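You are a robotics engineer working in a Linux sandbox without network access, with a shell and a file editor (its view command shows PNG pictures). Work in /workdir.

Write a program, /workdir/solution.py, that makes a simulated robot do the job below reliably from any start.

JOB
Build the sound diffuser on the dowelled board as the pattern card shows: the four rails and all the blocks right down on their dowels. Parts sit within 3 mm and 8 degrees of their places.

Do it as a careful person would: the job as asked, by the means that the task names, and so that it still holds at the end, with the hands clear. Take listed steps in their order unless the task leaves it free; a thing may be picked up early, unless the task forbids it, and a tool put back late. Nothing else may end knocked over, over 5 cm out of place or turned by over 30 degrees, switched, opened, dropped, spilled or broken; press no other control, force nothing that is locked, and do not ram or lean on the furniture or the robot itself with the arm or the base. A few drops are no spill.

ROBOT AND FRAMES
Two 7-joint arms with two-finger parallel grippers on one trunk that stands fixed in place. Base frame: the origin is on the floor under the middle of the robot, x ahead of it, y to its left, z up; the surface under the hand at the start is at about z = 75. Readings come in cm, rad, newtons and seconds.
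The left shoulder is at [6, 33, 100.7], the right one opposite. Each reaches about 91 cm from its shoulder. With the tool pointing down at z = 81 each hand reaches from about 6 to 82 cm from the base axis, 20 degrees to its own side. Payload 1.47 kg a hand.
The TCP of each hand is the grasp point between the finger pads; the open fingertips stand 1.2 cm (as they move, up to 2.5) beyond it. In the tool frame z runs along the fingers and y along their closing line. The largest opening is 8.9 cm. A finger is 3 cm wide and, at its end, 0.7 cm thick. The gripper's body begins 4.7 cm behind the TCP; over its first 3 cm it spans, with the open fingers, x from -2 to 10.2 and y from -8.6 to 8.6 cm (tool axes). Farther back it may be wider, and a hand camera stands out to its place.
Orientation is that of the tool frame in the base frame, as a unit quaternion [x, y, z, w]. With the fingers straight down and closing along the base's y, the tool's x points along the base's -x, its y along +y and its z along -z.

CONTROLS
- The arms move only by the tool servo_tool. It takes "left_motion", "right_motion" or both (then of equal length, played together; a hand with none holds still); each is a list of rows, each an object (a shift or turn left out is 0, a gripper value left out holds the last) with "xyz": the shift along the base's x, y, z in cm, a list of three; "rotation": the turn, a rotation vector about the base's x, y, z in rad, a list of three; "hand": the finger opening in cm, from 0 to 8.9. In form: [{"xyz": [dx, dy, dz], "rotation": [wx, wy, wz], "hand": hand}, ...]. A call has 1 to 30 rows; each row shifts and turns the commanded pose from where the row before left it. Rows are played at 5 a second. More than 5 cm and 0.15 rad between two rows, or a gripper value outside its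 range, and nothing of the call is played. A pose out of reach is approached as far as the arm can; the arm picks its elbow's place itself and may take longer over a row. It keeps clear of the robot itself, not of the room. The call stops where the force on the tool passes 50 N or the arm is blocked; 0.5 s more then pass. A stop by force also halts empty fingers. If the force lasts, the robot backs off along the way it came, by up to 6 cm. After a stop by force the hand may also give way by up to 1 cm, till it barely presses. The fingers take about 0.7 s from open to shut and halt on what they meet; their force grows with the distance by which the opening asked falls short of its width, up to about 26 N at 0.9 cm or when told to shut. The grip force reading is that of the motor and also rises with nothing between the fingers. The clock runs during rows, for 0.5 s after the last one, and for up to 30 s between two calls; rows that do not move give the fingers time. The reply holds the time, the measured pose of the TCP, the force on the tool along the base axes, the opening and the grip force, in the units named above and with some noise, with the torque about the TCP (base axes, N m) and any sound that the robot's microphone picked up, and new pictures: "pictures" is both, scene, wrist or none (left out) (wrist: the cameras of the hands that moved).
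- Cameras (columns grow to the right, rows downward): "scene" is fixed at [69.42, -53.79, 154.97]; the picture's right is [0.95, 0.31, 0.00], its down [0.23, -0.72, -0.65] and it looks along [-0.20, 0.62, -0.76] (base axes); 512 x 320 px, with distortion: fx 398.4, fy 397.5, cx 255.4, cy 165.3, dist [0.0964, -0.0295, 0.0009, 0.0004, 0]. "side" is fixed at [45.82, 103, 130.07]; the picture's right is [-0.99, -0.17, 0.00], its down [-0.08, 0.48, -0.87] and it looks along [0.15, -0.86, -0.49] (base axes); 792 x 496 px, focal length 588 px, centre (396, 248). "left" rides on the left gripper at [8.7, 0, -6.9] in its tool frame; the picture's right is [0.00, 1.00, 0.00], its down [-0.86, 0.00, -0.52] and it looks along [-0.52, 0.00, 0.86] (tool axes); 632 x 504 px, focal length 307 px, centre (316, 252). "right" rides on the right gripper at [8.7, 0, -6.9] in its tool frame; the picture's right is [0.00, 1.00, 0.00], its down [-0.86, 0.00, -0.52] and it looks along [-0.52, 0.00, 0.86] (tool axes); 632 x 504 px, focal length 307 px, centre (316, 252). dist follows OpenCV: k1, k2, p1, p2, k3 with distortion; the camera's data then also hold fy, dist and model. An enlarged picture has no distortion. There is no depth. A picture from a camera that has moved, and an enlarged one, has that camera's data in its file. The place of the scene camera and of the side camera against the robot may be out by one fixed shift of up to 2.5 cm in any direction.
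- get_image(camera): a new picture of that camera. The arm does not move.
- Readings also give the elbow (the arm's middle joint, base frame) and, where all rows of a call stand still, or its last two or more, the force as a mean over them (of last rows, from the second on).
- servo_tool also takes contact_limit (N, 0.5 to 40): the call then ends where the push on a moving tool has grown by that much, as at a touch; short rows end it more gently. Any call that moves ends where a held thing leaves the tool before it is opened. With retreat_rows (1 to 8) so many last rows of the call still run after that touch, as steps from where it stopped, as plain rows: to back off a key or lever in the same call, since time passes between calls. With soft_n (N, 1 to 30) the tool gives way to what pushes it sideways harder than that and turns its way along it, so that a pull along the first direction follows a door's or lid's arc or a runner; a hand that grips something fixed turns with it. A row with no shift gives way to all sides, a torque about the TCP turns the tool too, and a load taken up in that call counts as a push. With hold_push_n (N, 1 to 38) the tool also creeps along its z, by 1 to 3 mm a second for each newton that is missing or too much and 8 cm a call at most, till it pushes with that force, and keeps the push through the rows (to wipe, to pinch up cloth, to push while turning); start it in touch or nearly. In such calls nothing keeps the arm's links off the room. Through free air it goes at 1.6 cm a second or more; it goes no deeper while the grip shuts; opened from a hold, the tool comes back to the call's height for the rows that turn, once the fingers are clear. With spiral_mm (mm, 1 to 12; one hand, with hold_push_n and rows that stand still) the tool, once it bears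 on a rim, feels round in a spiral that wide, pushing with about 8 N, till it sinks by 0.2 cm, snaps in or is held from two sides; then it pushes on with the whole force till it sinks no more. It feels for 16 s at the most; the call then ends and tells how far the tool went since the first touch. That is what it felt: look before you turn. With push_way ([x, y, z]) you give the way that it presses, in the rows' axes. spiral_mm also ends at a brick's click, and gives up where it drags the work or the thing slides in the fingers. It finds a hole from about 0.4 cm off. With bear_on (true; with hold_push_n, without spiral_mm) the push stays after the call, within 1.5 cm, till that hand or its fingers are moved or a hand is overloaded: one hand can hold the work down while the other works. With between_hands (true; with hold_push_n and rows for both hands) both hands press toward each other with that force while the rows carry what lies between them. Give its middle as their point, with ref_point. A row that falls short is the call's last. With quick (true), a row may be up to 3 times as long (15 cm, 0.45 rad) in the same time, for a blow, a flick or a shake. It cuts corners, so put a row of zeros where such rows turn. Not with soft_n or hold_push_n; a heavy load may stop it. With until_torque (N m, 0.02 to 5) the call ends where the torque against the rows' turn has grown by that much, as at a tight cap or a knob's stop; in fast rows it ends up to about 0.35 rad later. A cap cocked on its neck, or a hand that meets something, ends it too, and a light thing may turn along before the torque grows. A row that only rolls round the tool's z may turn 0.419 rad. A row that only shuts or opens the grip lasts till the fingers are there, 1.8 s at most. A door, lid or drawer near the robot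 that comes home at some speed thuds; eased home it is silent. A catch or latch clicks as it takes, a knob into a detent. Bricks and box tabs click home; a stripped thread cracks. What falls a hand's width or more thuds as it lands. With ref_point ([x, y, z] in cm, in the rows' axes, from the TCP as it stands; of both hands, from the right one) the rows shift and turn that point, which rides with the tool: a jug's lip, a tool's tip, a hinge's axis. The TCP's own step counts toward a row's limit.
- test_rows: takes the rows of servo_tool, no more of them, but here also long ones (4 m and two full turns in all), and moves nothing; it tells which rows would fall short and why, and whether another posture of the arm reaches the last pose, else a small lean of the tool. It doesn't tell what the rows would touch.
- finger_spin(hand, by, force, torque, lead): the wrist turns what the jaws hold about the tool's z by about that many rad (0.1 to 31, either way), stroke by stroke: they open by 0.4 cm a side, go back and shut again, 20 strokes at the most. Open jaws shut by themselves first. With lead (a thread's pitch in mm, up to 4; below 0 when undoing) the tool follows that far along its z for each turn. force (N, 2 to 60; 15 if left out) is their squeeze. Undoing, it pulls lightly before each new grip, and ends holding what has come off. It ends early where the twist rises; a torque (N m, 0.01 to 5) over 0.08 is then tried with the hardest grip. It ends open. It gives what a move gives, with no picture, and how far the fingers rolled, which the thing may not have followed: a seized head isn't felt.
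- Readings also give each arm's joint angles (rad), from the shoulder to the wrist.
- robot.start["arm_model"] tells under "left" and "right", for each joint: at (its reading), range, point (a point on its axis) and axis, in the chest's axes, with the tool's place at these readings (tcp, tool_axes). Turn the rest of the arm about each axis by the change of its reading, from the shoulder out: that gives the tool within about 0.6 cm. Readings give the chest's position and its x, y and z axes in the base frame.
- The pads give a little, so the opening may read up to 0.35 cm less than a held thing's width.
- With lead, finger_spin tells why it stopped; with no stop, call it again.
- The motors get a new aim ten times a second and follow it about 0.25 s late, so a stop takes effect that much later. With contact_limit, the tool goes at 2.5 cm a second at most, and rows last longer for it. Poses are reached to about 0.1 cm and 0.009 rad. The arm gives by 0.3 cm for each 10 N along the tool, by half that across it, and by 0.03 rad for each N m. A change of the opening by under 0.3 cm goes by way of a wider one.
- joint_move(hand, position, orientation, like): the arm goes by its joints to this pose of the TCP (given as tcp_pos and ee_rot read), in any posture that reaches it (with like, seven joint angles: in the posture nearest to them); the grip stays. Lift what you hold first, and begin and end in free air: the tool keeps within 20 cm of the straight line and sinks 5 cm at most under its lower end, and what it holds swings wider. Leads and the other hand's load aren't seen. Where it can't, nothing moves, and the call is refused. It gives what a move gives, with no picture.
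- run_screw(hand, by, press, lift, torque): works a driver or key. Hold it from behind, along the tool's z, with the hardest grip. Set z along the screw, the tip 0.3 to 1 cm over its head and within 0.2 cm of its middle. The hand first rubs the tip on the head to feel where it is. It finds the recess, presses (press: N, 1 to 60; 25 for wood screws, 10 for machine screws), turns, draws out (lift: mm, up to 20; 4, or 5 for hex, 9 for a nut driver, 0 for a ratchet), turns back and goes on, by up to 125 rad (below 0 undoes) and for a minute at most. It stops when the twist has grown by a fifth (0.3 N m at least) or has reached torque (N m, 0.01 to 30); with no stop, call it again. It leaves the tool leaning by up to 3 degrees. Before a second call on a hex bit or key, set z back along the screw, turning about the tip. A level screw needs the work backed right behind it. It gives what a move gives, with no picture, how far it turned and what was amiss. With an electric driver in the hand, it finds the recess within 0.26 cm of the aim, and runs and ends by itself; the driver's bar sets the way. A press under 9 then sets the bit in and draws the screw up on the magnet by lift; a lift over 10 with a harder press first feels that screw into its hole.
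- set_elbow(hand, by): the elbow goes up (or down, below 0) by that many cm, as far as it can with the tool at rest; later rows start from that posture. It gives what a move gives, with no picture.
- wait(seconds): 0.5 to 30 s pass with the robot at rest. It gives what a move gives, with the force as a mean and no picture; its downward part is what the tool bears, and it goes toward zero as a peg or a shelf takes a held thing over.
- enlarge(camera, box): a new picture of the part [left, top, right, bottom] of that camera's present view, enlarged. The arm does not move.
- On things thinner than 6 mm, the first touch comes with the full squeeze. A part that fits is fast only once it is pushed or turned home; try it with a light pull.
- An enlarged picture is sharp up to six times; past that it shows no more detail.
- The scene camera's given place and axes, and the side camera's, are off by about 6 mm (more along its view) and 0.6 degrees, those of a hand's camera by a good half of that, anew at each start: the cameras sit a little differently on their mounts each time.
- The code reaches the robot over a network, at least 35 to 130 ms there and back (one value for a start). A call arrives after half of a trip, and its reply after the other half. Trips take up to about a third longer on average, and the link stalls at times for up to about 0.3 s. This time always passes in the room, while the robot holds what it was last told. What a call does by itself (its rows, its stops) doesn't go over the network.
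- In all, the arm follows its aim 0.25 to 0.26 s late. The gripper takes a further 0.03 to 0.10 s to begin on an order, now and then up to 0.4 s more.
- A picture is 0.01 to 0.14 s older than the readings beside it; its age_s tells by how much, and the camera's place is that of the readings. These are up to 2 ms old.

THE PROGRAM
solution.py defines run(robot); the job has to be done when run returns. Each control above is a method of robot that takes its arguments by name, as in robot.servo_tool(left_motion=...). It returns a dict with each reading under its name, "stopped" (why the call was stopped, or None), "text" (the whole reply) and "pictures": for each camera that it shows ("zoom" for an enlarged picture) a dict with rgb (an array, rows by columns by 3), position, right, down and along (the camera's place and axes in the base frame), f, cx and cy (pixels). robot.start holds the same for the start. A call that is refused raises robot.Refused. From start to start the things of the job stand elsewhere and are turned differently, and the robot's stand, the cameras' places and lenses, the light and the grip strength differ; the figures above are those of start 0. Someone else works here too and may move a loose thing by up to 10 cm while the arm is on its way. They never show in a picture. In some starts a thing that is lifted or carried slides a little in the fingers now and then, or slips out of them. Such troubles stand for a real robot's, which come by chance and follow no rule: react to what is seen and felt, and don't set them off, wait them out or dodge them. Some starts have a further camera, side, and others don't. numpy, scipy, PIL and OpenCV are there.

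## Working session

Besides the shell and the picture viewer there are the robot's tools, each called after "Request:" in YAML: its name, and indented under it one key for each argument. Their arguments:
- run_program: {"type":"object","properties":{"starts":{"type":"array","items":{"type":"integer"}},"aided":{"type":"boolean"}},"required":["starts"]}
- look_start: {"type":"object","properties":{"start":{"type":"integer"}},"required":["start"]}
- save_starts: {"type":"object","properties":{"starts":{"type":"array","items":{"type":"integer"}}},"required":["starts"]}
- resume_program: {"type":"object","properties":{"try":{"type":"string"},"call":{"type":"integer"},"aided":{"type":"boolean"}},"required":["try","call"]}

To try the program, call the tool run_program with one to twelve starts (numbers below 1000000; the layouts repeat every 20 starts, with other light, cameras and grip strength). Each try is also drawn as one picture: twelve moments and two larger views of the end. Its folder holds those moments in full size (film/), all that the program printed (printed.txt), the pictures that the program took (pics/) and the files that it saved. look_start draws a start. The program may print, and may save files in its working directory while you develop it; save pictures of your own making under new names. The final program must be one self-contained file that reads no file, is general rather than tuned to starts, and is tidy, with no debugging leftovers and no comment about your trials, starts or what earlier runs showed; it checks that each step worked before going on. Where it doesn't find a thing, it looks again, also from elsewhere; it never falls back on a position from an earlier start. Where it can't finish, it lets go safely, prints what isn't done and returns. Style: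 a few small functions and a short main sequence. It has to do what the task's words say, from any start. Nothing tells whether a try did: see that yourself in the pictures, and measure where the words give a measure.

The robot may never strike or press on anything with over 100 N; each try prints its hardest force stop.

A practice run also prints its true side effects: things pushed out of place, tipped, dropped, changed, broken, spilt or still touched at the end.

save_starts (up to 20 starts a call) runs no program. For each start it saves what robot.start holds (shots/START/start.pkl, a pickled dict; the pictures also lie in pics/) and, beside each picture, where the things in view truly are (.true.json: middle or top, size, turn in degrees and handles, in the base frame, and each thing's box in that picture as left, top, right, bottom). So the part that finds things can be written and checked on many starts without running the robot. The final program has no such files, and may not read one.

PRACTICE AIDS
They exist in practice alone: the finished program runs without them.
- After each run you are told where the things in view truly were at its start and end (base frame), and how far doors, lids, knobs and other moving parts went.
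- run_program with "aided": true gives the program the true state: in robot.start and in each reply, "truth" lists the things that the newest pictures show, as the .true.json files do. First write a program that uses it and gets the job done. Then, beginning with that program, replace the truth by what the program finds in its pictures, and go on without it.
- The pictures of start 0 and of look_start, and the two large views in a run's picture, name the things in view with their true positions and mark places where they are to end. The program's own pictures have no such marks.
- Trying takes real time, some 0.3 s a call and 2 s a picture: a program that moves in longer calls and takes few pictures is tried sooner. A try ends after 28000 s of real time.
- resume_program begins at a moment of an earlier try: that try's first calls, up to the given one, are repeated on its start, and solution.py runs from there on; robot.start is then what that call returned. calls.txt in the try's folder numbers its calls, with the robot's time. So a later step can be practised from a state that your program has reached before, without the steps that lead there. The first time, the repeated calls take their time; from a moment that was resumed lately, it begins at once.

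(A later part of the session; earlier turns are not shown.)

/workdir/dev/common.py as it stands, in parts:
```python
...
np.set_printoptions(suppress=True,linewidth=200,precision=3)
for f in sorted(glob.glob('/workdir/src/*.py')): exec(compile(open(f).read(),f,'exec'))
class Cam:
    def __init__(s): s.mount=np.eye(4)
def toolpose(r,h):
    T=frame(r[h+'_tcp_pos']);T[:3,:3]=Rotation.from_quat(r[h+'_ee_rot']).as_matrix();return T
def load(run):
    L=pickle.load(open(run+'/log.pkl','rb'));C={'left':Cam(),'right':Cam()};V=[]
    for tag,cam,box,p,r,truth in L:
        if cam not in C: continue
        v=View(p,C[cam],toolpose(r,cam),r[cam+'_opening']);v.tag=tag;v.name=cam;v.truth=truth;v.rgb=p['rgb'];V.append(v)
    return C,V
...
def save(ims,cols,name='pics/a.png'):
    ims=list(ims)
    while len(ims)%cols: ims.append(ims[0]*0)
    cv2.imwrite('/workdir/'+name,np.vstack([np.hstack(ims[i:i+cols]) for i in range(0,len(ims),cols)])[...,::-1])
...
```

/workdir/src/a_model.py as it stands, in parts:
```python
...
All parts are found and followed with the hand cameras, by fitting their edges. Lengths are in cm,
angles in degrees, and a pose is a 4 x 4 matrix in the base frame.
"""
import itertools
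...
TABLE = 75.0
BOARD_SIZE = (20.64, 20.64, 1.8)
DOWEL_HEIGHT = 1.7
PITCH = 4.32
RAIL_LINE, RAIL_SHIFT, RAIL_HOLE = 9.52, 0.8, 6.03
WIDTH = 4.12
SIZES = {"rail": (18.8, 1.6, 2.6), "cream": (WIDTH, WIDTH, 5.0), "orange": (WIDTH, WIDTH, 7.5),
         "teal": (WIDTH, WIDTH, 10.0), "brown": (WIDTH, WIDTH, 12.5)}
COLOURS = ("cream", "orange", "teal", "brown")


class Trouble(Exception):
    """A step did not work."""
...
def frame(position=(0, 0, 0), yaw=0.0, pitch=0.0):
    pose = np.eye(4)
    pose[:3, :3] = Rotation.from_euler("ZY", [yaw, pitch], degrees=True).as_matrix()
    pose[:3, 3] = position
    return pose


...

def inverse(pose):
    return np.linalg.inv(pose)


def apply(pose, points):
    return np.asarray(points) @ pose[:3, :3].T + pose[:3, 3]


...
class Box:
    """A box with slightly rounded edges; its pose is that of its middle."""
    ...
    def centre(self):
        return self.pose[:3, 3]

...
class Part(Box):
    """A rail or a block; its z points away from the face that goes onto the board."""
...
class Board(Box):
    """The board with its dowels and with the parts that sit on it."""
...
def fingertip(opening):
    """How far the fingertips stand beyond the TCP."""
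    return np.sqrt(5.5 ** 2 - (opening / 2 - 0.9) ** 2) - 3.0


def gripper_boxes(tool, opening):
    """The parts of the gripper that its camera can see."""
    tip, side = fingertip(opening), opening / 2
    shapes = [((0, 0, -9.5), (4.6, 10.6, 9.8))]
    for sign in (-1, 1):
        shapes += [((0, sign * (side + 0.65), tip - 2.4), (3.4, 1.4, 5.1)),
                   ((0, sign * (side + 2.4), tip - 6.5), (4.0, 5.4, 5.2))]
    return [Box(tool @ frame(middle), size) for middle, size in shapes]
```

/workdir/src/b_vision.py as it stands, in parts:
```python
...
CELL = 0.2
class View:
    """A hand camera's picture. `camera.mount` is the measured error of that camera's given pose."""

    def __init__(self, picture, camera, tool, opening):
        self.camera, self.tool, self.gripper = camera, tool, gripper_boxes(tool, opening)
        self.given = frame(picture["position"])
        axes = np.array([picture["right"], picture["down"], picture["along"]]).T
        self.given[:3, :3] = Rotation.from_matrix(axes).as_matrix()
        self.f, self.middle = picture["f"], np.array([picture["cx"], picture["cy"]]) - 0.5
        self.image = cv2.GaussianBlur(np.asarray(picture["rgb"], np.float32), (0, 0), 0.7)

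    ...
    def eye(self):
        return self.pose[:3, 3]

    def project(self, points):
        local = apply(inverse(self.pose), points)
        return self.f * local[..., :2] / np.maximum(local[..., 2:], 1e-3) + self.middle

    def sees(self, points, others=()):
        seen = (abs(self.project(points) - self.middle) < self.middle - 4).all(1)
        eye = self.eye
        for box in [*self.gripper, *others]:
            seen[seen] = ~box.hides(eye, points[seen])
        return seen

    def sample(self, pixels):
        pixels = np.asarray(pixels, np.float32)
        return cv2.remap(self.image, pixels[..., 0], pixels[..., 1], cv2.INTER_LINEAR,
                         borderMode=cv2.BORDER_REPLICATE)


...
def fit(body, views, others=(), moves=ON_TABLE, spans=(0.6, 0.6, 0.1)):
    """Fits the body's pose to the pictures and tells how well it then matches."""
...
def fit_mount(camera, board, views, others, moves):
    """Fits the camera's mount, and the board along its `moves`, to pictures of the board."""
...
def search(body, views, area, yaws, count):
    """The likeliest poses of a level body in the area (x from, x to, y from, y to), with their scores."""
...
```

View /workdir/pics/m.png

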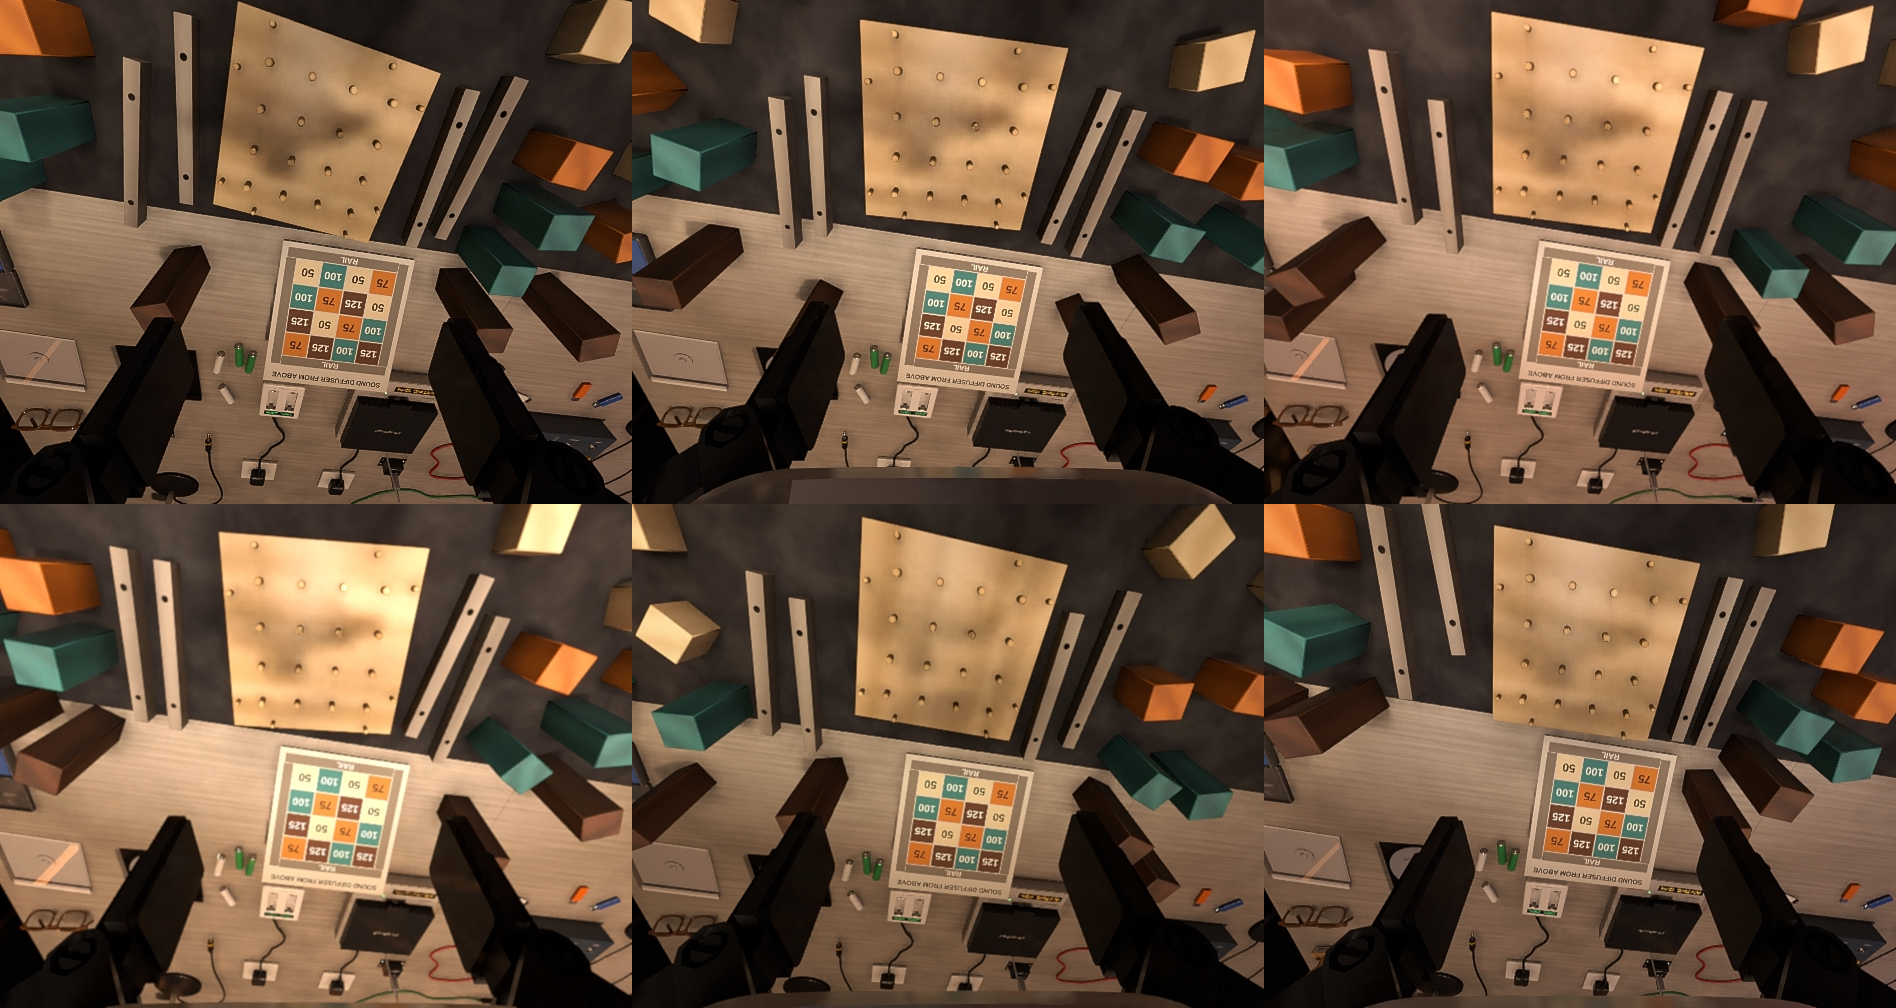

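```bash
cd /workdir; sed -i 's/BOARD_SIZE = (20.64, 20.64, 1.8)/BOARD_SIZE = (20.58, 20.58, 1.8)/; s/^PITCH = 4.32/PITCH = 4.31/; s/= 9.52, 0.8, 6.03/= 9.5, 0.8, 6.02/' src/a_model.py
cat > dev/t3.py <<'E'
exec(open('/workdir/dev/common.py').read())
ims=[]
for s in (0,3,5,10,13,15,19,2):
    C,V=load(f'runs/005_start{s}')
    b=Board(frame((0,0,TABLE+.9)))
    b.pose=search(b,V[:1],(25,75,-30,50),range(-45,45,3),1)[0][1]; fit(b,V[:1])
    fit_mount(C['left'],b,V[:4],[],np.eye(6)[[0,1,5]])
    print(s,b.centre)
    plane=frame(b.centre+[21,0,5],0,-30)
    u=np.arange(-15,15,.125)
    g=np.stack([*np.meshgrid(u,u,indexing='ij'),np.zeros((len(u),len(u)))],-1)
    for v in V[0],V[1],V[3],V[6],V[7]:
        ims.append(v.sample(v.project(apply(plane,g))).astype('u1'))
save(ims,10)
E
python3 dev/t3.py
```

```text
0 [55.767 17.996 75.9  ]
3 [54.852 24.688 75.9  ]
5 [55.09  23.843 75.9  ]
10 [48.628 29.408 75.9  ]
13 [52.085  9.293 75.9  ]
15 [53.57  22.306 75.9  ]
19 [44.258 13.188 75.9  ]
2 [53.53   8.473 75.9  ]
```

View /workdir/pics/a.png

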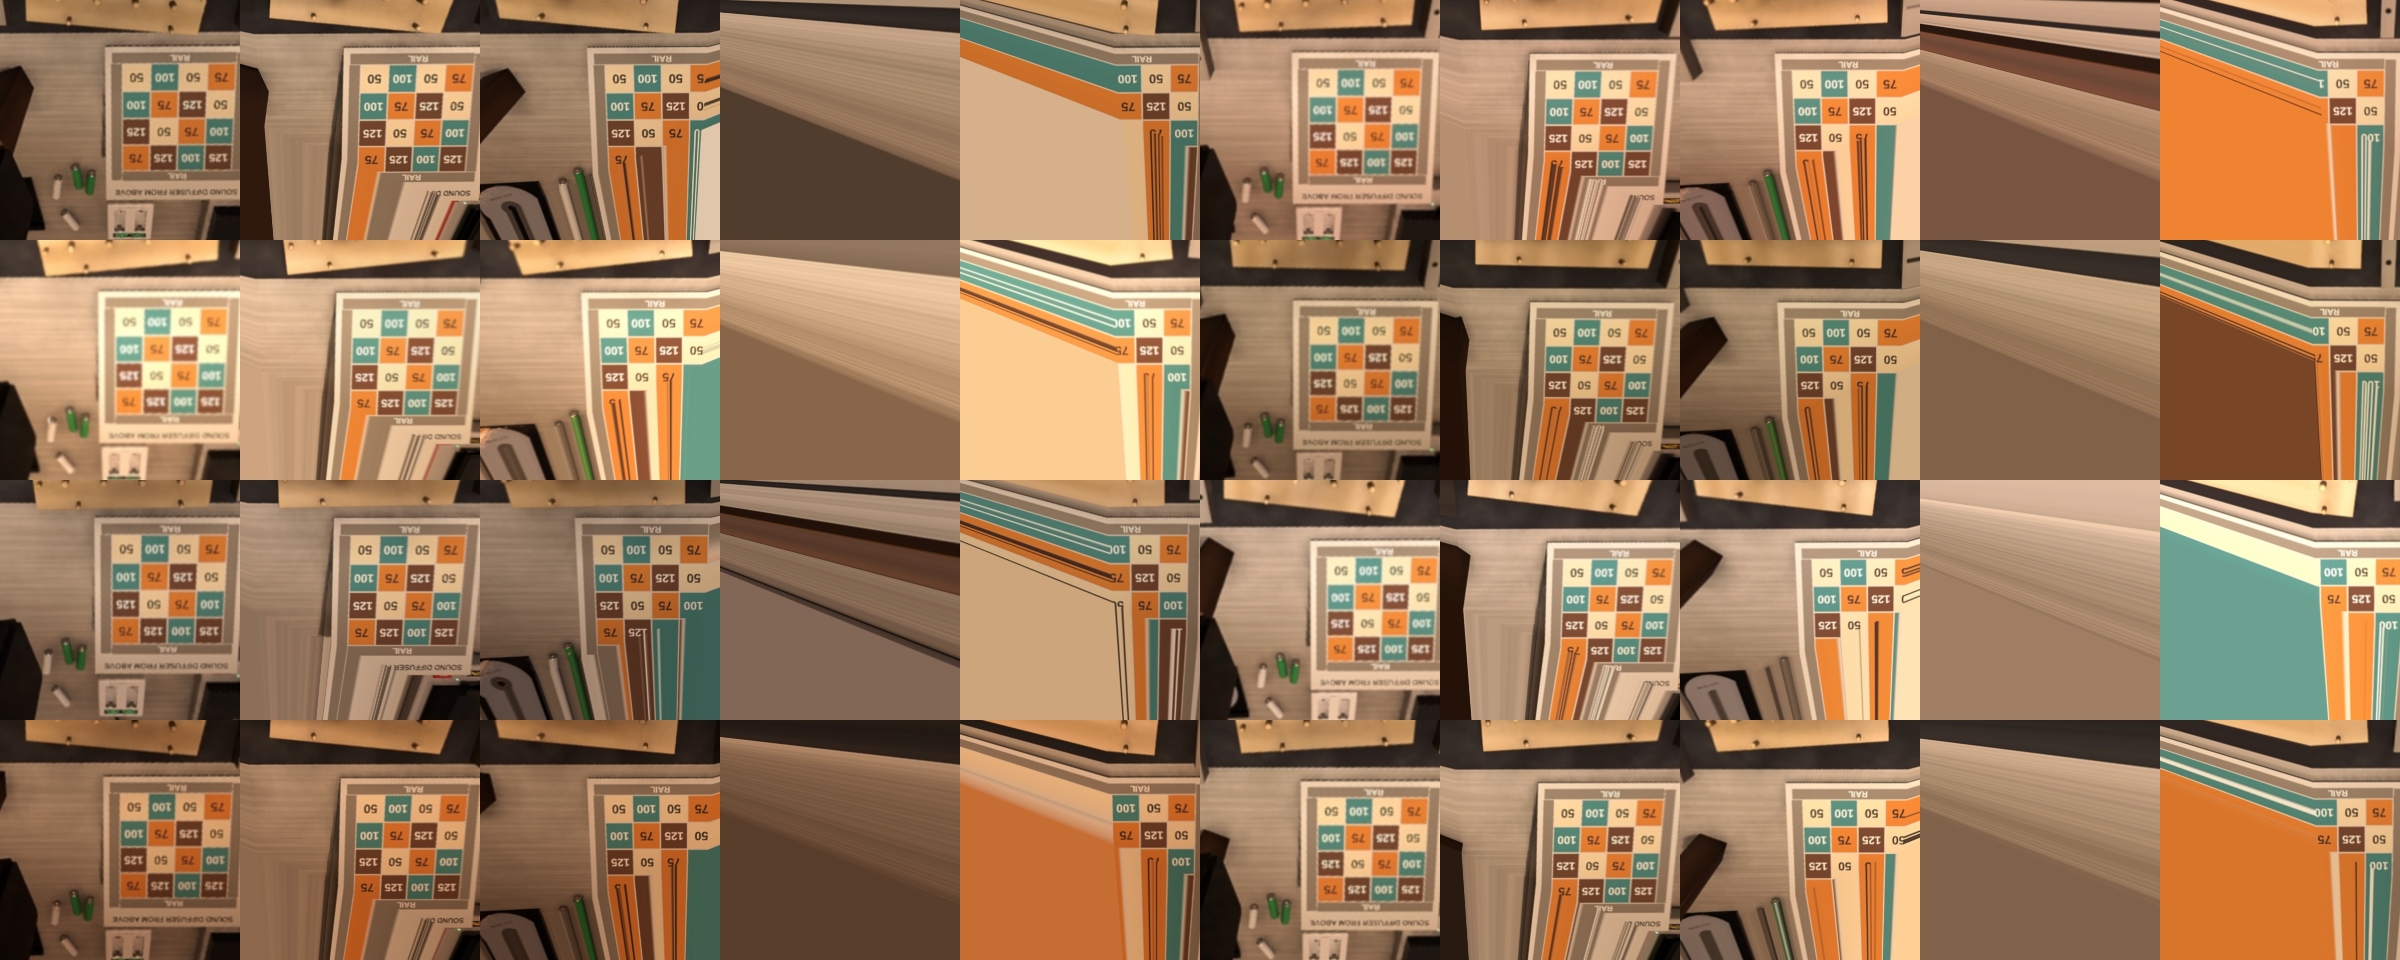

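```bash
cd /workdir; cat > dev/t3.py <<'E'
exec(open('/workdir/dev/common.py').read())
P=[[0,2,0,1],[2,1,3,0],[3,0,1,2],[1,3,2,3]]
def feat(c): 
    l=np.log(np.asarray(c)+8); return np.stack([l.mean(-1),l[...,0]-l[...,1],l[...,1]-l[...,2]],-1)
for s in (0,3,5,10,13,15,19,2):
    C,V=load(f'runs/005_start{s}')
    b=Board(frame((0,0,TABLE+.9)))
    b.pose=search(b,V[:1],(25,75,-30,50),range(-45,45,3),1)[0][1]; fit(b,V[:1])
    fit_mount(C['left'],b,V[:4],[],np.eye(6)[[0,1,5]])
    fit_mount(C['right'],b,V[8:],[],np.zeros((0,6)))
    plane=frame(b.centre+[21,6,5],0,-30)
    u=np.arange(-15,15,.125)
    g=np.stack([*np.meshgrid(u,u,indexing='ij'),np.zeros((len(u),len(u)))],-1)
    im=cv2.medianBlur(V[0].sample(V[0].project(apply(plane,g))).astype('u1'),21)
    best=None
    for x0 in range(60,100,2):
      for y0 in range(60,110,2):
        c=feat(im[x0:x0+27*4:27,y0:y0+28*4:28]).reshape(16,3);k=np.ravel(P)
        e=sum(c[k==i].var(0).sum() for i in range(4))/c.var(0).sum()
        if best is None or e<best[0]: best=(e,x0,y0,np.array([c[k==i].mean(0) for i in range(4)]))
    print(s,'card',round(best[0],3),best[1:3],best[3].round(2).tolist())
    if s==2: V=V[:8]
    bt=apply(b.pose,np.c_[np.random.uniform(-9,9,(100,2)),np.full(100,.9)])
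    print('   board',feat(np.median(V[0].sample(V[0].project(bt)[None])[0],0)).round(2))
    B=b.centre;area=(B[0]-25,B[0]+30,B[1]-55,B[1]+55)
    for k in SIZES:
        p=Part(k,frame((0,0,TABLE+SIZES[k][2]/2)))
        c=search(p,V,area,range(-90,90,3) if k=='rail' else range(-45,45,6),5)
        out=[]
        for a,pose in c:
            p=Part(k,pose);q=fit(p,V)
            pts=apply(p.pose,np.array([[x,y,1] for x in(-.5,0,.5) for y in (-.5,0,.5)])*p.half)
            col=np.vstack([v.sample(v.project(pts)[None])[0][v.sees(pts)] for v in V])
            out.append(f"{q:.2f}{feat(np.median(col,0)).round(2)}")
        print('   ',k,' '.join(out))
E
python3 dev/t3.py
```

```text
0 card 0.014 (78, 86) [[5.19140625, 0.199951171875, 0.300048828125], [4.6484375, 0.580078125, 0.85009765625], [4.62890625, -0.320068359375, 0.1400146484375], [4.26953125, 0.43994140625, 0.3798828125]]
   board [4.85 0.27 0.38]
    rail 0.87[4.99 0.18 0.21] 0.83[4.82 0.19 0.2 ] 0.90[4.92 0.19 0.21] 0.85[4.96 0.17 0.21] 0.37[3.79 0.23 0.14]
    cream 0.85[5.36 0.09 0.3 ] 0.74[5.29 0.19 0.33] 0.76[5.12 0.25 0.36] 0.80[5.13 0.22 0.35] 0.46[ 4.71 -0.28  0.15]
    orange 0.82[4.69 0.58 0.68] 0.76[4.88 0.54 0.7 ] 0.85[4.86 0.55 0.8 ] 0.69[4.66 0.59 0.7 ] 0.20[ 4.47  0.03 -0.13]
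    teal 0.83[ 4.76 -0.35  0.14] 0.80[ 4.61 -0.29  0.13] 0.73[ 4.74 -0.3   0.16] 0.80[ 4.61 -0.3   0.12] 0.17[3.62 0.52 0.43]
    brown 0.80[4.33 0.37 0.27] 0.73[4.26 0.43 0.28] 0.79[4.24 0.45 0.36] 0.62[4.28 0.44 0.31] 0.60[ 4.42 -0.25  0.32]
3 card 0.002 (84, 72) [[4.0390625, -3.779296875, 0.27001953125], [4.83984375, 0.56982421875, 0.830078125], [4.8984375, -0.1800537109375, 0.1400146484375], [4.640625, 0.389892578125, 0.2900390625]]
   board [5.11 0.3  0.35]
    rail 0.93[5.09 0.2  0.19] 0.90[4.98 0.2  0.2 ] 0.84[5.11 0.2  0.2 ] 0.86[5.12 0.18 0.2 ] 0.37[3.98 0.22 0.15]
    cream 0.86[5.2  0.26 0.34] 0.88[5.27 0.22 0.34] 0.92[5.39 0.11 0.32] 0.92[5.44 0.07 0.27] 0.50[ 4.79 -0.31  0.14]
    orange 0.94[4.77 0.63 0.76] 0.91[5.03 0.48 0.67] 0.93[4.81 0.57 0.67] 0.86[5.02 0.49 0.65] 0.21[ 4.51 -0.08 -0.1 ]
    teal 0.89[ 4.69 -0.23  0.12] 0.72[ 4.86 -0.29  0.13] 0.84[ 4.91 -0.31  0.13] 0.85[ 4.74 -0.26  0.12] 0.21[3.86 0.45 0.38]
    brown 0.93[4.4  0.39 0.31] 0.74[4.41 0.42 0.26] 0.76[4.31 0.39 0.3 ] 0.88[4.43 0.39 0.28] 0.30[4.02 0.39 0.23]
5 card nan (60, 60) [[4.96875, -1.0595703125, 0.18994140625], [-inf, -inf, 0.31005859375], [4.83984375, -1.26953125, 0.219970703125], [5.19921875, 0.1600341796875, 0.27001953125]]
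   board [5.25 0.27 0.37]
    rail 0.88[5.21 0.18 0.21] 0.78[5.11 0.2  0.21] 0.73[5.12 0.19 0.2 ] 0.79[5.22 0.16 0.2 ] 0.34[3.94 0.25 0.15]
    cream 0.76[5.31 0.12 0.34] 0.81[5.36 0.13 0.28] 0.78[5.33 0.08 0.29] 0.74[5.22 0.17 0.32] 0.44[ 5.08 -0.25  0.14]
    orange 0.82[4.87 0.53 0.71] 0.81[4.98 0.47 0.64] 0.67[4.93 0.44 0.63] 0.76[5.   0.4  0.65] 0.20[ 4.47 -0.09 -0.07]
    teal 0.81[ 4.81 -0.26  0.15] 0.74[ 4.82 -0.28  0.13] 0.82[ 4.95 -0.31  0.13] 0.79[ 4.88 -0.26  0.14] 0.42[ 2.58  0.36 -0.1 ]
    brown 0.76[4.57 0.42 0.31] 0.83[4.48 0.42 0.31] 0.77[4.47 0.42 0.3 ] 0.75[4.56 0.43 0.33] 0.25[ 2.6   0.35 -0.05]
10 card 0.045 (90, 72) [[5.26171875, 0.1800537109375, 0.330078125], [4.69140625, 0.56982421875, 0.8701171875], [4.73828125, -0.25, 0.18994140625], [4.4609375, 0.3701171875, 0.330078125]]
   board [4.94 0.27 0.42]
    rail 0.88[4.81 0.22 0.24] 0.89[4.94 0.18 0.24] 0.81[4.96 0.2  0.23] 0.82[4.99 0.19 0.24] 0.59[4.94 0.18 0.23]
    cream 0.85[5.05 0.25 0.38] 0.79[5.27 0.17 0.37] 0.83[5.3  0.14 0.33] 0.82[5.04 0.24 0.39] 0.45[ 4.64 -0.35  0.17]
    orange 0.84[4.71 0.59 0.73] 0.75[4.62 0.58 0.74] 0.84[4.71 0.55 0.63] 0.78[4.98 0.45 0.6 ] 0.45[4.25 0.46 0.4 ]
    teal 0.81[ 4.61 -0.23  0.15] 0.85[ 4.69 -0.3   0.16] 0.71[ 4.48 -0.24  0.15] 0.77[ 4.61 -0.29  0.18] 0.61[3.37 0.56 0.45]
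    brown 0.76[4.24 0.35 0.29] 0.85[4.21 0.41 0.3 ] 0.82[4.18 0.43 0.38] 0.85[4.23 0.45 0.38] 0.16[ 4.41 -0.04 -0.11]
13 card 0.013 (70, 80) [[5.21875, 0.18994140625, 0.280029296875], [4.69140625, 0.56982421875, 0.81982421875], [4.6796875, -0.300048828125, 0.1099853515625], [4.33984375, 0.419921875, 0.330078125]]
   board [4.93 0.27 0.37]
    rail 0.84[5.03 0.18 0.18] 0.89[4.95 0.17 0.17] 0.75[4.98 0.18 0.2 ] 0.85[4.82 0.2  0.17] 0.60[4.81 0.19 0.17]
    cream 0.85[5.15 0.23 0.36] 0.88[5.37 0.1  0.27] 0.92[5.35 0.11 0.3 ] 0.87[5.05 0.21 0.34] 0.51[ 4.66 -0.39  0.13]
    orange 0.89[4.71 0.54 0.57] 0.95[4.71 0.56 0.63] 0.88[4.95 0.47 0.67] 0.87[4.91 0.45 0.65] 0.38[4.33 0.39 0.32]
    teal 0.88[ 4.82 -0.32  0.12] 0.69[ 4.54 -0.27  0.1 ] 0.80[ 4.8  -0.29  0.12] 0.82[ 4.63 -0.33  0.09] 0.58[3.77 0.49 0.35]
    brown 0.86[4.34 0.36 0.25] 0.72[4.29 0.37 0.23] 0.88[4.33 0.37 0.23] 0.84[4.32 0.35 0.23] 0.26[3.9  0.25 0.15]
15 card 0.003 (90, 88) [[4.109375, -3.869140625, 0.22998046875], [4.921875, 0.5, 0.77001953125], [4.9609375, -0.260009765625, 0.1099853515625], [4.71875, 0.330078125, 0.239990234375]]
   board [5.14 0.26 0.34]
    rail 0.92[5.12 0.17 0.16] 0.86[5.14 0.16 0.15] 0.82[5.11 0.17 0.16] 0.86[4.99 0.18 0.15] 0.41[3.97 0.15 0.11]
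    cream 0.93[5.41 0.1  0.25] 0.84[5.27 0.2  0.32] 0.84[5.2  0.16 0.29] 0.88[5.29 0.19 0.29] 0.44[ 4.9  -0.38  0.11]
    orange 0.93[4.95 0.44 0.65] 0.87[4.83 0.48 0.59] 0.87[4.85 0.56 0.64] 0.78[4.84 0.56 0.61] 0.61[ 4.26 -0.26  0.08]
    teal 0.86[ 4.7  -0.33  0.1 ] 0.83[ 4.83 -0.32  0.09] 0.84[ 4.78 -0.33  0.09] 0.73[ 4.73 -0.31  0.09] 0.54[3.46 0.54 0.42]
    brown 0.82[4.45 0.37 0.27] 0.82[4.42 0.41 0.27] 0.75[4.35 0.34 0.23] 0.75[4.44 0.43 0.3 ] 0.17[ 4.39 -0.15 -0.01]
19 card 0.037 (86, 82) [[5.078125, 0.2900390625, 0.360107421875], [4.51953125, 0.669921875, 0.89990234375], [4.51171875, -0.219970703125, 0.199951171875], [4.140625, 0.509765625, 0.4599609375]]
   board [4.78 0.36 0.44]
    rail 0.88[4.84 0.27 0.29] 0.90[4.68 0.29 0.28] 0.80[4.77 0.25 0.3 ] 0.92[4.79 0.27 0.27] 0.40[3.73 0.29 0.3 ]
    cream 0.96[5.25 0.26 0.38] 0.68[5.09 0.27 0.4 ] 0.90[4.98 0.31 0.44] 0.82[4.88 0.33 0.44] 0.42[4.14 0.54 0.46]
    orange 0.82[4.5  0.69 0.64] 0.86[4.56 0.67 0.73] 0.83[4.78 0.56 0.74] 0.86[4.59 0.68 0.79] 0.22[ 4.57 -0.01 -0.34]
    teal 0.90[ 4.73 -0.34  0.13] 0.74[ 4.84 -0.3   0.14] 0.87[ 4.4  -0.16  0.17] 0.71[ 4.34 -0.16  0.17] 0.48[ 3.85 -0.35  0.2 ]
    brown 0.92[4.11 0.42 0.31] 0.90[4.12 0.51 0.42] 0.85[4.32 0.35 0.28] 0.88[4.09 0.5  0.35] 0.28[4.5  0.16 0.26]
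2 card 0.081 (94, 76) [[5.30859375, 0.1700439453125, 0.280029296875], [4.80078125, 0.5400390625, 0.77001953125], [4.94921875, -0.040008544921875, 0.1800537109375], [4.76953125, 0.260009765625, 0.27001953125]]
   board [5.   0.27 0.38]
    rail 0.97[4.98 0.18 0.2 ] 0.89[4.86 0.2  0.22] 0.82[4.95 0.19 0.22] 0.87[5.02 0.18 0.2 ] 0.34[3.78 0.18 0.1 ]
    cream 0.92[5.14 0.25 0.36] 0.89[5.06 0.25 0.36] 0.96[5.21 0.25 0.38] 0.47[ 4.7  -0.35  0.15] 0.46[4.75 0.58 0.85]
    orange 0.92[4.7  0.6  0.71] 0.86[4.7  0.57 0.62] 0.41[ 4.76 -0.3   0.13] 0.90[4.73 0.62 0.69] 0.38[4.65 0.26 0.29]
    teal 0.91[ 4.6  -0.24  0.12] 0.90[ 4.81 -0.35  0.14] 0.89[ 4.55 -0.28  0.12] 0.29[4.73 0.61 0.68] 0.67[4.04 0.46 0.36]
    brown 0.93[4.31 0.37 0.26] 0.89[4.27 0.43 0.35] 0.32[ 4.76 -0.26  0.15] 0.28[4.8  0.2  0.24] 0.89[4.15 0.45 0.35]/workdir/dev/t3.py:4: RuntimeWarning: divide by zero encountered in log
  l=np.log(np.asarray(c)+8); return np.stack([l.mean(-1),l[...,0]-l[...,1],l[...,1]-l[...,2]],-1)
numpy/_core/_methods.py:190: RuntimeWarning: invalid value encountered in subtract
  x = asanyarray(arr - arrmean)
numpy/_core/_methods.py:170: RuntimeWarning: invalid value encountered in reduce
  arrmean = umr_sum(arr, axis, dtype, keepdims=True, where=where)
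```

```bash
cd /workdir; python3 - <<'E'
s=open('src/a_model.py').read()
i=s.index('def gripper_boxes')
s=s[:i]+'''def gripper_boxes(pose, opening):
    """The gripper as boxes, last of all those of the camera and the wrist."""
    tip, side = fingertip(opening), opening / 2
    shapes = [((0, 0, 9.5), (4.6, 10.6, 9.8))]
    for sign in (-1, 1):
        shapes.append(((0, sign * (side + 0.6), 2.5 - tip), (3.4, 1.3, 5.1)))
        shapes += [((0, sign * (side + 1.3 + 0.6 * k), 6.1 + 0.9 * k - tip), (4.0, 2.8 + 1.2 * k, 4.0))
                   for k in range(3)]
    shapes += [((-8.7, 0, 9.3), (3.2, 2.8, 6.0)), ((1.2, 0, 10.5), (10.0, 10.6, 6.0))]
    return [Box(pose @ frame(middle), size) for middle, size in shapes]
'''
s=s.replace('''COLOURS = ("cream", "orange", "teal", "brown")
''','''COLOURS = ("cream", "orange", "teal", "brown")
SHADES = {"board": (1.5, 0.28, 0.38), "rail": (1.5, 0.19, 0.2), "cream": (1.57, 0.19, 0.33),
          "orange": (1.43, 0.55, 0.74), "teal": (1.41, -0.28, 0.14), "brown": (1.31, 0.4, 0.31)}
''')
s=s.replace('''angles in degrees, and a pose is a 4 x 4 matrix in the base frame.
''','''angles in degrees, and a pose is a 4 x 4 matrix in the base frame. A hand's pose has its z pointing
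up along the fingers, its y along their closing line and its x away from its camera.
''')
s=s.replace('''def inverse(pose):''','''def raised(pose, by):
    return frame((0, 0, by)) @ pose


def inverse(pose):''')
open('src/a_model.py','w').write(s)

s=open('src/b_vision.py').read()
s=s.replace('''    def __init__(self, picture, camera, tool, opening):
        self.camera, self.tool, self.gripper = camera, tool, gripper_boxes(tool, opening)
''','''    def __init__(self, picture, camera, hand_pose, opening):
        self.camera, self.gripper = camera, gripper_boxes(hand_pose, opening)[:-2]
''')
s+='''

def shade(colours):
    """Brightness, red over green and green over blue, on a log scale."""
    return np.log(colours + 8.0) @ [[0.1, 1, 0], [0.1, -1, 1], [0.1, 0, -1]]


def tint_of(body, views, others=()):
    """How far the colour of the body's top is from what it should be, allowing for each camera's tint."""
    points = apply(body.pose, body.half * list(itertools.product((-0.5, 0, 0.5), (-0.5, 0, 0.5), [1])))
    shades = [shade(view.sample(view.project(points[None]))[0, view.sees(points, others)]) - view.camera.tint
              for view in views]
    shades = np.vstack(shades)
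    return np.median(shades, 0) - SHADES[body.kind] if len(shades) else np.ones(3)


def read_card(view, board):
    """The card's pattern (rows away from the robot, columns to the left) and its box; None where it is unclear."""
    plane, steps = frame(board.centre + (21, 0, 5), pitch=-30), np.arange(-24, 24, CELL)
    grid = apply(plane, np.stack(np.meshgrid(steps, steps, [0], indexing="ij"), -1)[:, :, 0])
    shades = shade(view.sample(view.project(grid))) - view.camera.tint
    gaps = np.linalg.norm(shades[:, :, None] - [SHADES[colour] for colour in COLOURS], axis=-1)
    gaps[~view.sees(grid.reshape(-1, 3)).reshape(grid.shape[:2])] = 1
    beside_numbers = np.zeros((13, 11))
    beside_numbers[[0, 1, -2, -1]] = 1 / 44
    gaps = cv2.filter2D(gaps.astype(np.float32), -1, beside_numbers)
    lattice = np.array(list(itertools.product(np.arange(4) - 1.5, np.arange(4) - 1.5, [0])))
    best = (np.inf,)
    for size, yaw in itertools.product(np.arange(3.0, 3.9, 0.2), range(-12, 13, 4)):
        corners = np.rint(apply(frame(yaw=yaw), size * lattice)[:, :2] / CELL).astype(int) + 40
        cells = np.stack([gaps[i:i + len(steps) - 80:2, j:j + len(steps) - 80:2] for i, j in corners], -1)
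        cost = np.sort(cells)[..., :4].mean((2, 3))
        i, j = np.unravel_index(cost.argmin(), cost.shape)
        if cost[i, j] < best[0]:
            best = cost[i, j], cells[i, j], plane @ frame((steps[2 * i + 40] + 1, steps[2 * j + 40], -4), yaw)
    nearest, second = np.sort(best[1], 0)[:2]
    if (nearest > 0.8 * second).any() or nearest.mean() > 0.22:
        return None
    return np.array(COLOURS)[best[1].argmin(0)].reshape(4, 4).tolist(), Box(best[2], (21, 19, 9))
'''
s=s.replace('''"""A hand camera's picture. `camera.mount` is the measured error of that camera's given pose."""''','''"""A hand camera's picture. `camera.mount` and `camera.tint` are that camera's measured errors."""''')
open('src/b_vision.py','w').write(s)

s=open('dev/common.py').read()
s=s.replace("s.mount=np.eye(4)","s.mount=np.eye(4);s.tint=np.zeros(3)").replace("as_matrix();return T","as_matrix();return T@np.diag([-1,1,-1,1])")
s=s.replace("glob.glob('/workdir/src/*.py')","glob.glob('/workdir/src/*.py')")
open('dev/common.py','w').write(s)
E
cat > dev/t3.py <<'E'
exec(open('/workdir/dev/common.py').read())
INV={}
for s in (0,3,5,10,13,15,19,2):
    C,V=load(f'runs/005_start{s}')
    b=Board(frame((0,0,TABLE+.9)))
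    b.pose=search(b,V[:1],(25,75,-30,50),range(-45,45,3),1)[0][1]; fit(b,V[:1])
    fit_mount(C['left'],b,V[:4],[],np.eye(6)[[0,1,5]])
    fit_mount(C['right'],b,V[8:],[],np.zeros((0,6)))
    C['left'].tint=tint_of(b,V[:4]);C['right'].tint=tint_of(b,V[8:])
    print(s,b.centre,C['left'].tint,C['right'].tint)
    for k in 0,1,3,5:
        t=time.time();r=read_card(V[k],b)
        print('  ',k,r and (''.join(c[0] for row in r[0] for c in row),r[1].centre-b.centre),round(time.time()-t,2))
    if s==2: V=V[:8]
    B=b.centre;area=(B[0]-25,B[0]+30,B[1]-55,B[1]+55)
    for k in ('teal','brown'):
        p=Part(k,frame((0,0,TABLE+SIZES[k][2]/2)))
        c=search(p,V,area,range(-90,90,3) if k=='rail' else range(-45,45,6),5)
        out=[]
        for a,pose in c:
            p=Part(k,pose);q=fit(p,V)
            out.append(f"{q:.2f}/{np.linalg.norm(tint_of(p,V)):.2f}{p.centre[:2].round(0)}L{np.linalg.norm(p.centre[:2]-(6,33)):.0f}R{np.linalg.norm(p.centre[:2]-(6,-33)):.0f}")
        print('   ',k,' '.join(out))
E
python3 dev/t3.py
```

```text
0 [55.767 17.996 75.9  ] [-0.007 -0.026 -0.018] [ 0.084 -0.101 -0.027]
   0 ('ctcotobcbcotobtb', array([23.52 ,  7.6  ,  1.836])) 0.33
   1 ('ctcotobcbcotobtb', array([23.52 ,  6.8  ,  1.836])) 0.24
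   3 None 0.26
   5 None 0.3
    teal 0.83/0.03[58. -9.]L67R57 0.80/0.06[58. 44.]L53R93 0.73/0.09[ 64. -16.]L76R61 0.79/0.05[65. 42.]L59R95 0.16/0.95[76.  5.]L75R80
    brown 0.80/0.06[72. 42.]L66R100 0.73/0.06[71. 55.]L68R109 0.79/0.11[75.  4.]L75R78 0.62/0.12[ 65. -23.]L81R60 0.60/0.44[58. -9.]L67R57
3 [54.852 24.688 75.9  ] [ 0.032  0.008 -0.033] [ 0.112 -0.156 -0.031]
   0 ('ctcotobcbcotobtb', array([24.212,  5.6  ,  2.236])) 0.3
   1 None 0.24
   3 None 0.25
   5 None 0.3
    teal 0.89/0.08[58. 56.]L57R103 0.72/0.11[ 60. -10.]L69R59 0.84/0.07[61. -4.]L66R62 0.85/0.07[64. 49.]L61R101 0.21/0.93[81. -7.]L85R79
    brown 0.93/0.13[73. -3.]L76R73 0.74/0.05[67. 58.]L66R110 0.76/0.17[79. -8.]L84R77 0.88/0.07[71. 46.]L66R102 0.29/0.15[ 69. -22.]L84R64
5 [55.09  23.843 75.9  ] [ 0.067 -0.03  -0.027] [ 0.116 -0.271 -0.274]
   0 ('ctcotobcbcotobtb', array([23.866,  6.4  ,  2.036])) 0.46
   1 ('ctcotobcbcotobtb', array([24.212,  6.   ,  2.236])) 0.39
   3 ('ccccctcotobcbcot', array([21.441,  6.8  ,  0.636])) 0.39
   5 None 0.48
    teal 0.81/0.09[58. 57.]L57R104 0.74/0.37[ 58. -13.]L69R56 0.82/0.18[59. -2.]L64R62 0.79/0.08[63. 49.]L59R100 0.25/0.83[77. 50.]L73R109
    brown 0.76/0.31[70. -3.]L73R71 0.79/0.09[76. 49.]L72R108 0.75/0.06[67. 59.]L66R110 0.77/0.33[ 68. -10.]L75R66 0.25/0.61[ 45. -22.]L68R41
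10 [48.628 29.408 75.9  ] [-0.018 -0.017  0.019] [ 0.095 -0.138 -0.066]
   0 ('ctcotobcbcotobtb', array([24.905,  5.6  ,  2.636])) 0.31
   1 ('ctcotobcbcotobtb', array([25.252,  4.8  ,  2.836])) 0.27
   3 None 0.25
   5 None 0.3
    teal 0.80/0.06[59. 56.]L58R103 0.85/0.12[60.  3.]L61R65 0.71/0.09[60. 63.]L62R110 0.77/0.15[ 59. -11.]L69R57 0.60/0.93[66. 55.]L64R107
    brown 0.77/0.07[66. 55.]L64R107 0.83/0.07[73. 62.]L73R116 0.82/0.22[74. -5.]L78R73 0.85/0.12[69. 15.]L65R79 0.16/0.34[ 67. -13.]L76R65
13 [52.085  9.293 75.9  ] [-0.019 -0.02  -0.033] [ 0.081 -0.109 -0.078]
   0 ('ctcotobcbcotobtb', array([22.827,  6.   ,  1.436])) 0.3
   1 ('ctcotobcbcotobtb', array([22.827,  5.6  ,  1.436])) 0.24
   3 None 0.26
   5 None 0.3
    teal 0.88/0.02[ 55. -18.]L70R51 0.69/0.07[57. 40.]L52R89 0.80/0.05[ 54. -29.]L78R48 0.82/0.04[54. 33.]L48R82 0.58/0.88[ 64. -27.]L84R58
    brown 0.86/0.05[ 62. -17.]L76R59 0.72/0.08[ 64. -27.]L84R58 0.87/0.06[68. 30.]L62R88 0.85/0.06[62. 33.]L56R87 0.26/0.21[ 45. -31.]L75R39
15 [53.57  22.306 75.9  ] [ 0.049 -0.043 -0.07 ] [ 0.062 -0.115 -0.069]
   0 ('ctcotobcbcotobtb', array([24.905,  7.6  ,  2.636])) 0.39
   1 ('ctcotobcbcotobtb', array([25.252,  7.2  ,  2.836])) 0.38
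   3 None 0.29
   5 None 0.31
    teal 0.86/0.07[ 61. -13.]L72R59 0.83/0.04[65. -3.]L69R66 0.84/0.04[61. 48.]L56R97 0.73/0.06[64. 56.]L63R107 0.24/0.83[80. 49.]L75R111
    brown 0.82/0.04[71. 50.]L67R105 0.83/0.09[72.  8.]L70R77 0.74/0.08[71. -6.]L76R71 0.75/0.09[78. 50.]L74R110 0.13/0.17[ 72. -18.]L83R68
19 [44.258 13.188 75.9  ] [-0.058  0.064  0.048] [ 0.11  -0.153 -0.054]
   0 ('ctcotobcbcotobtb', array([24.559,  6.8  ,  2.436])) 0.37
   1 ('ctcotobcbcotobtb', array([24.559,  6.4  ,  2.436])) 0.33
   3 None 0.37
   5 None 0.38
    teal 0.90/0.06[ 49. -12.]L63R48 0.74/0.10[ 48. -19.]L67R45 0.87/0.06[48. 43.]L44R87 0.71/0.09[48. 50.]L46R93 0.48/0.33[ 49. -16.]L65R46
    brown 0.92/0.04[56. 40.]L51R89 0.89/0.08[60. -4.]L66R62 0.86/0.11[ 57. -18.]L73R53 0.88/0.09[65. 36.]L59R91 0.29/0.12[61. 36.]L55R88
2 [53.53   8.473 75.9  ] [ 0.011 -0.023 -0.02 ] [ 0.068 -0.109 -0.037]
   0 ('ctcotobcbcotobtb', array([24.905,  6.4  ,  2.636])) 0.3
   1 ('ctcotobcbcotobtb', array([25.252,  6.   ,  2.836])) 0.26
   3 None 0.24
   5 None 0.28
    teal 0.91/0.04[58. 34.]L52R85 0.90/0.05[ 58. -17.]L72R55 0.89/0.07[58. 46.]L54R95 0.29/1.07[ 53. -20.]L71R49 0.68/0.84[76. 32.]L70R96
    brown 0.93/0.05[67. 38.]L62R94 0.91/0.08[76. 32.]L70R96 0.32/0.72[ 58. -14.]L70R55 0.28/0.19[75. 26.]L70R91 0.89/0.12[80. -7.]L84R79
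```

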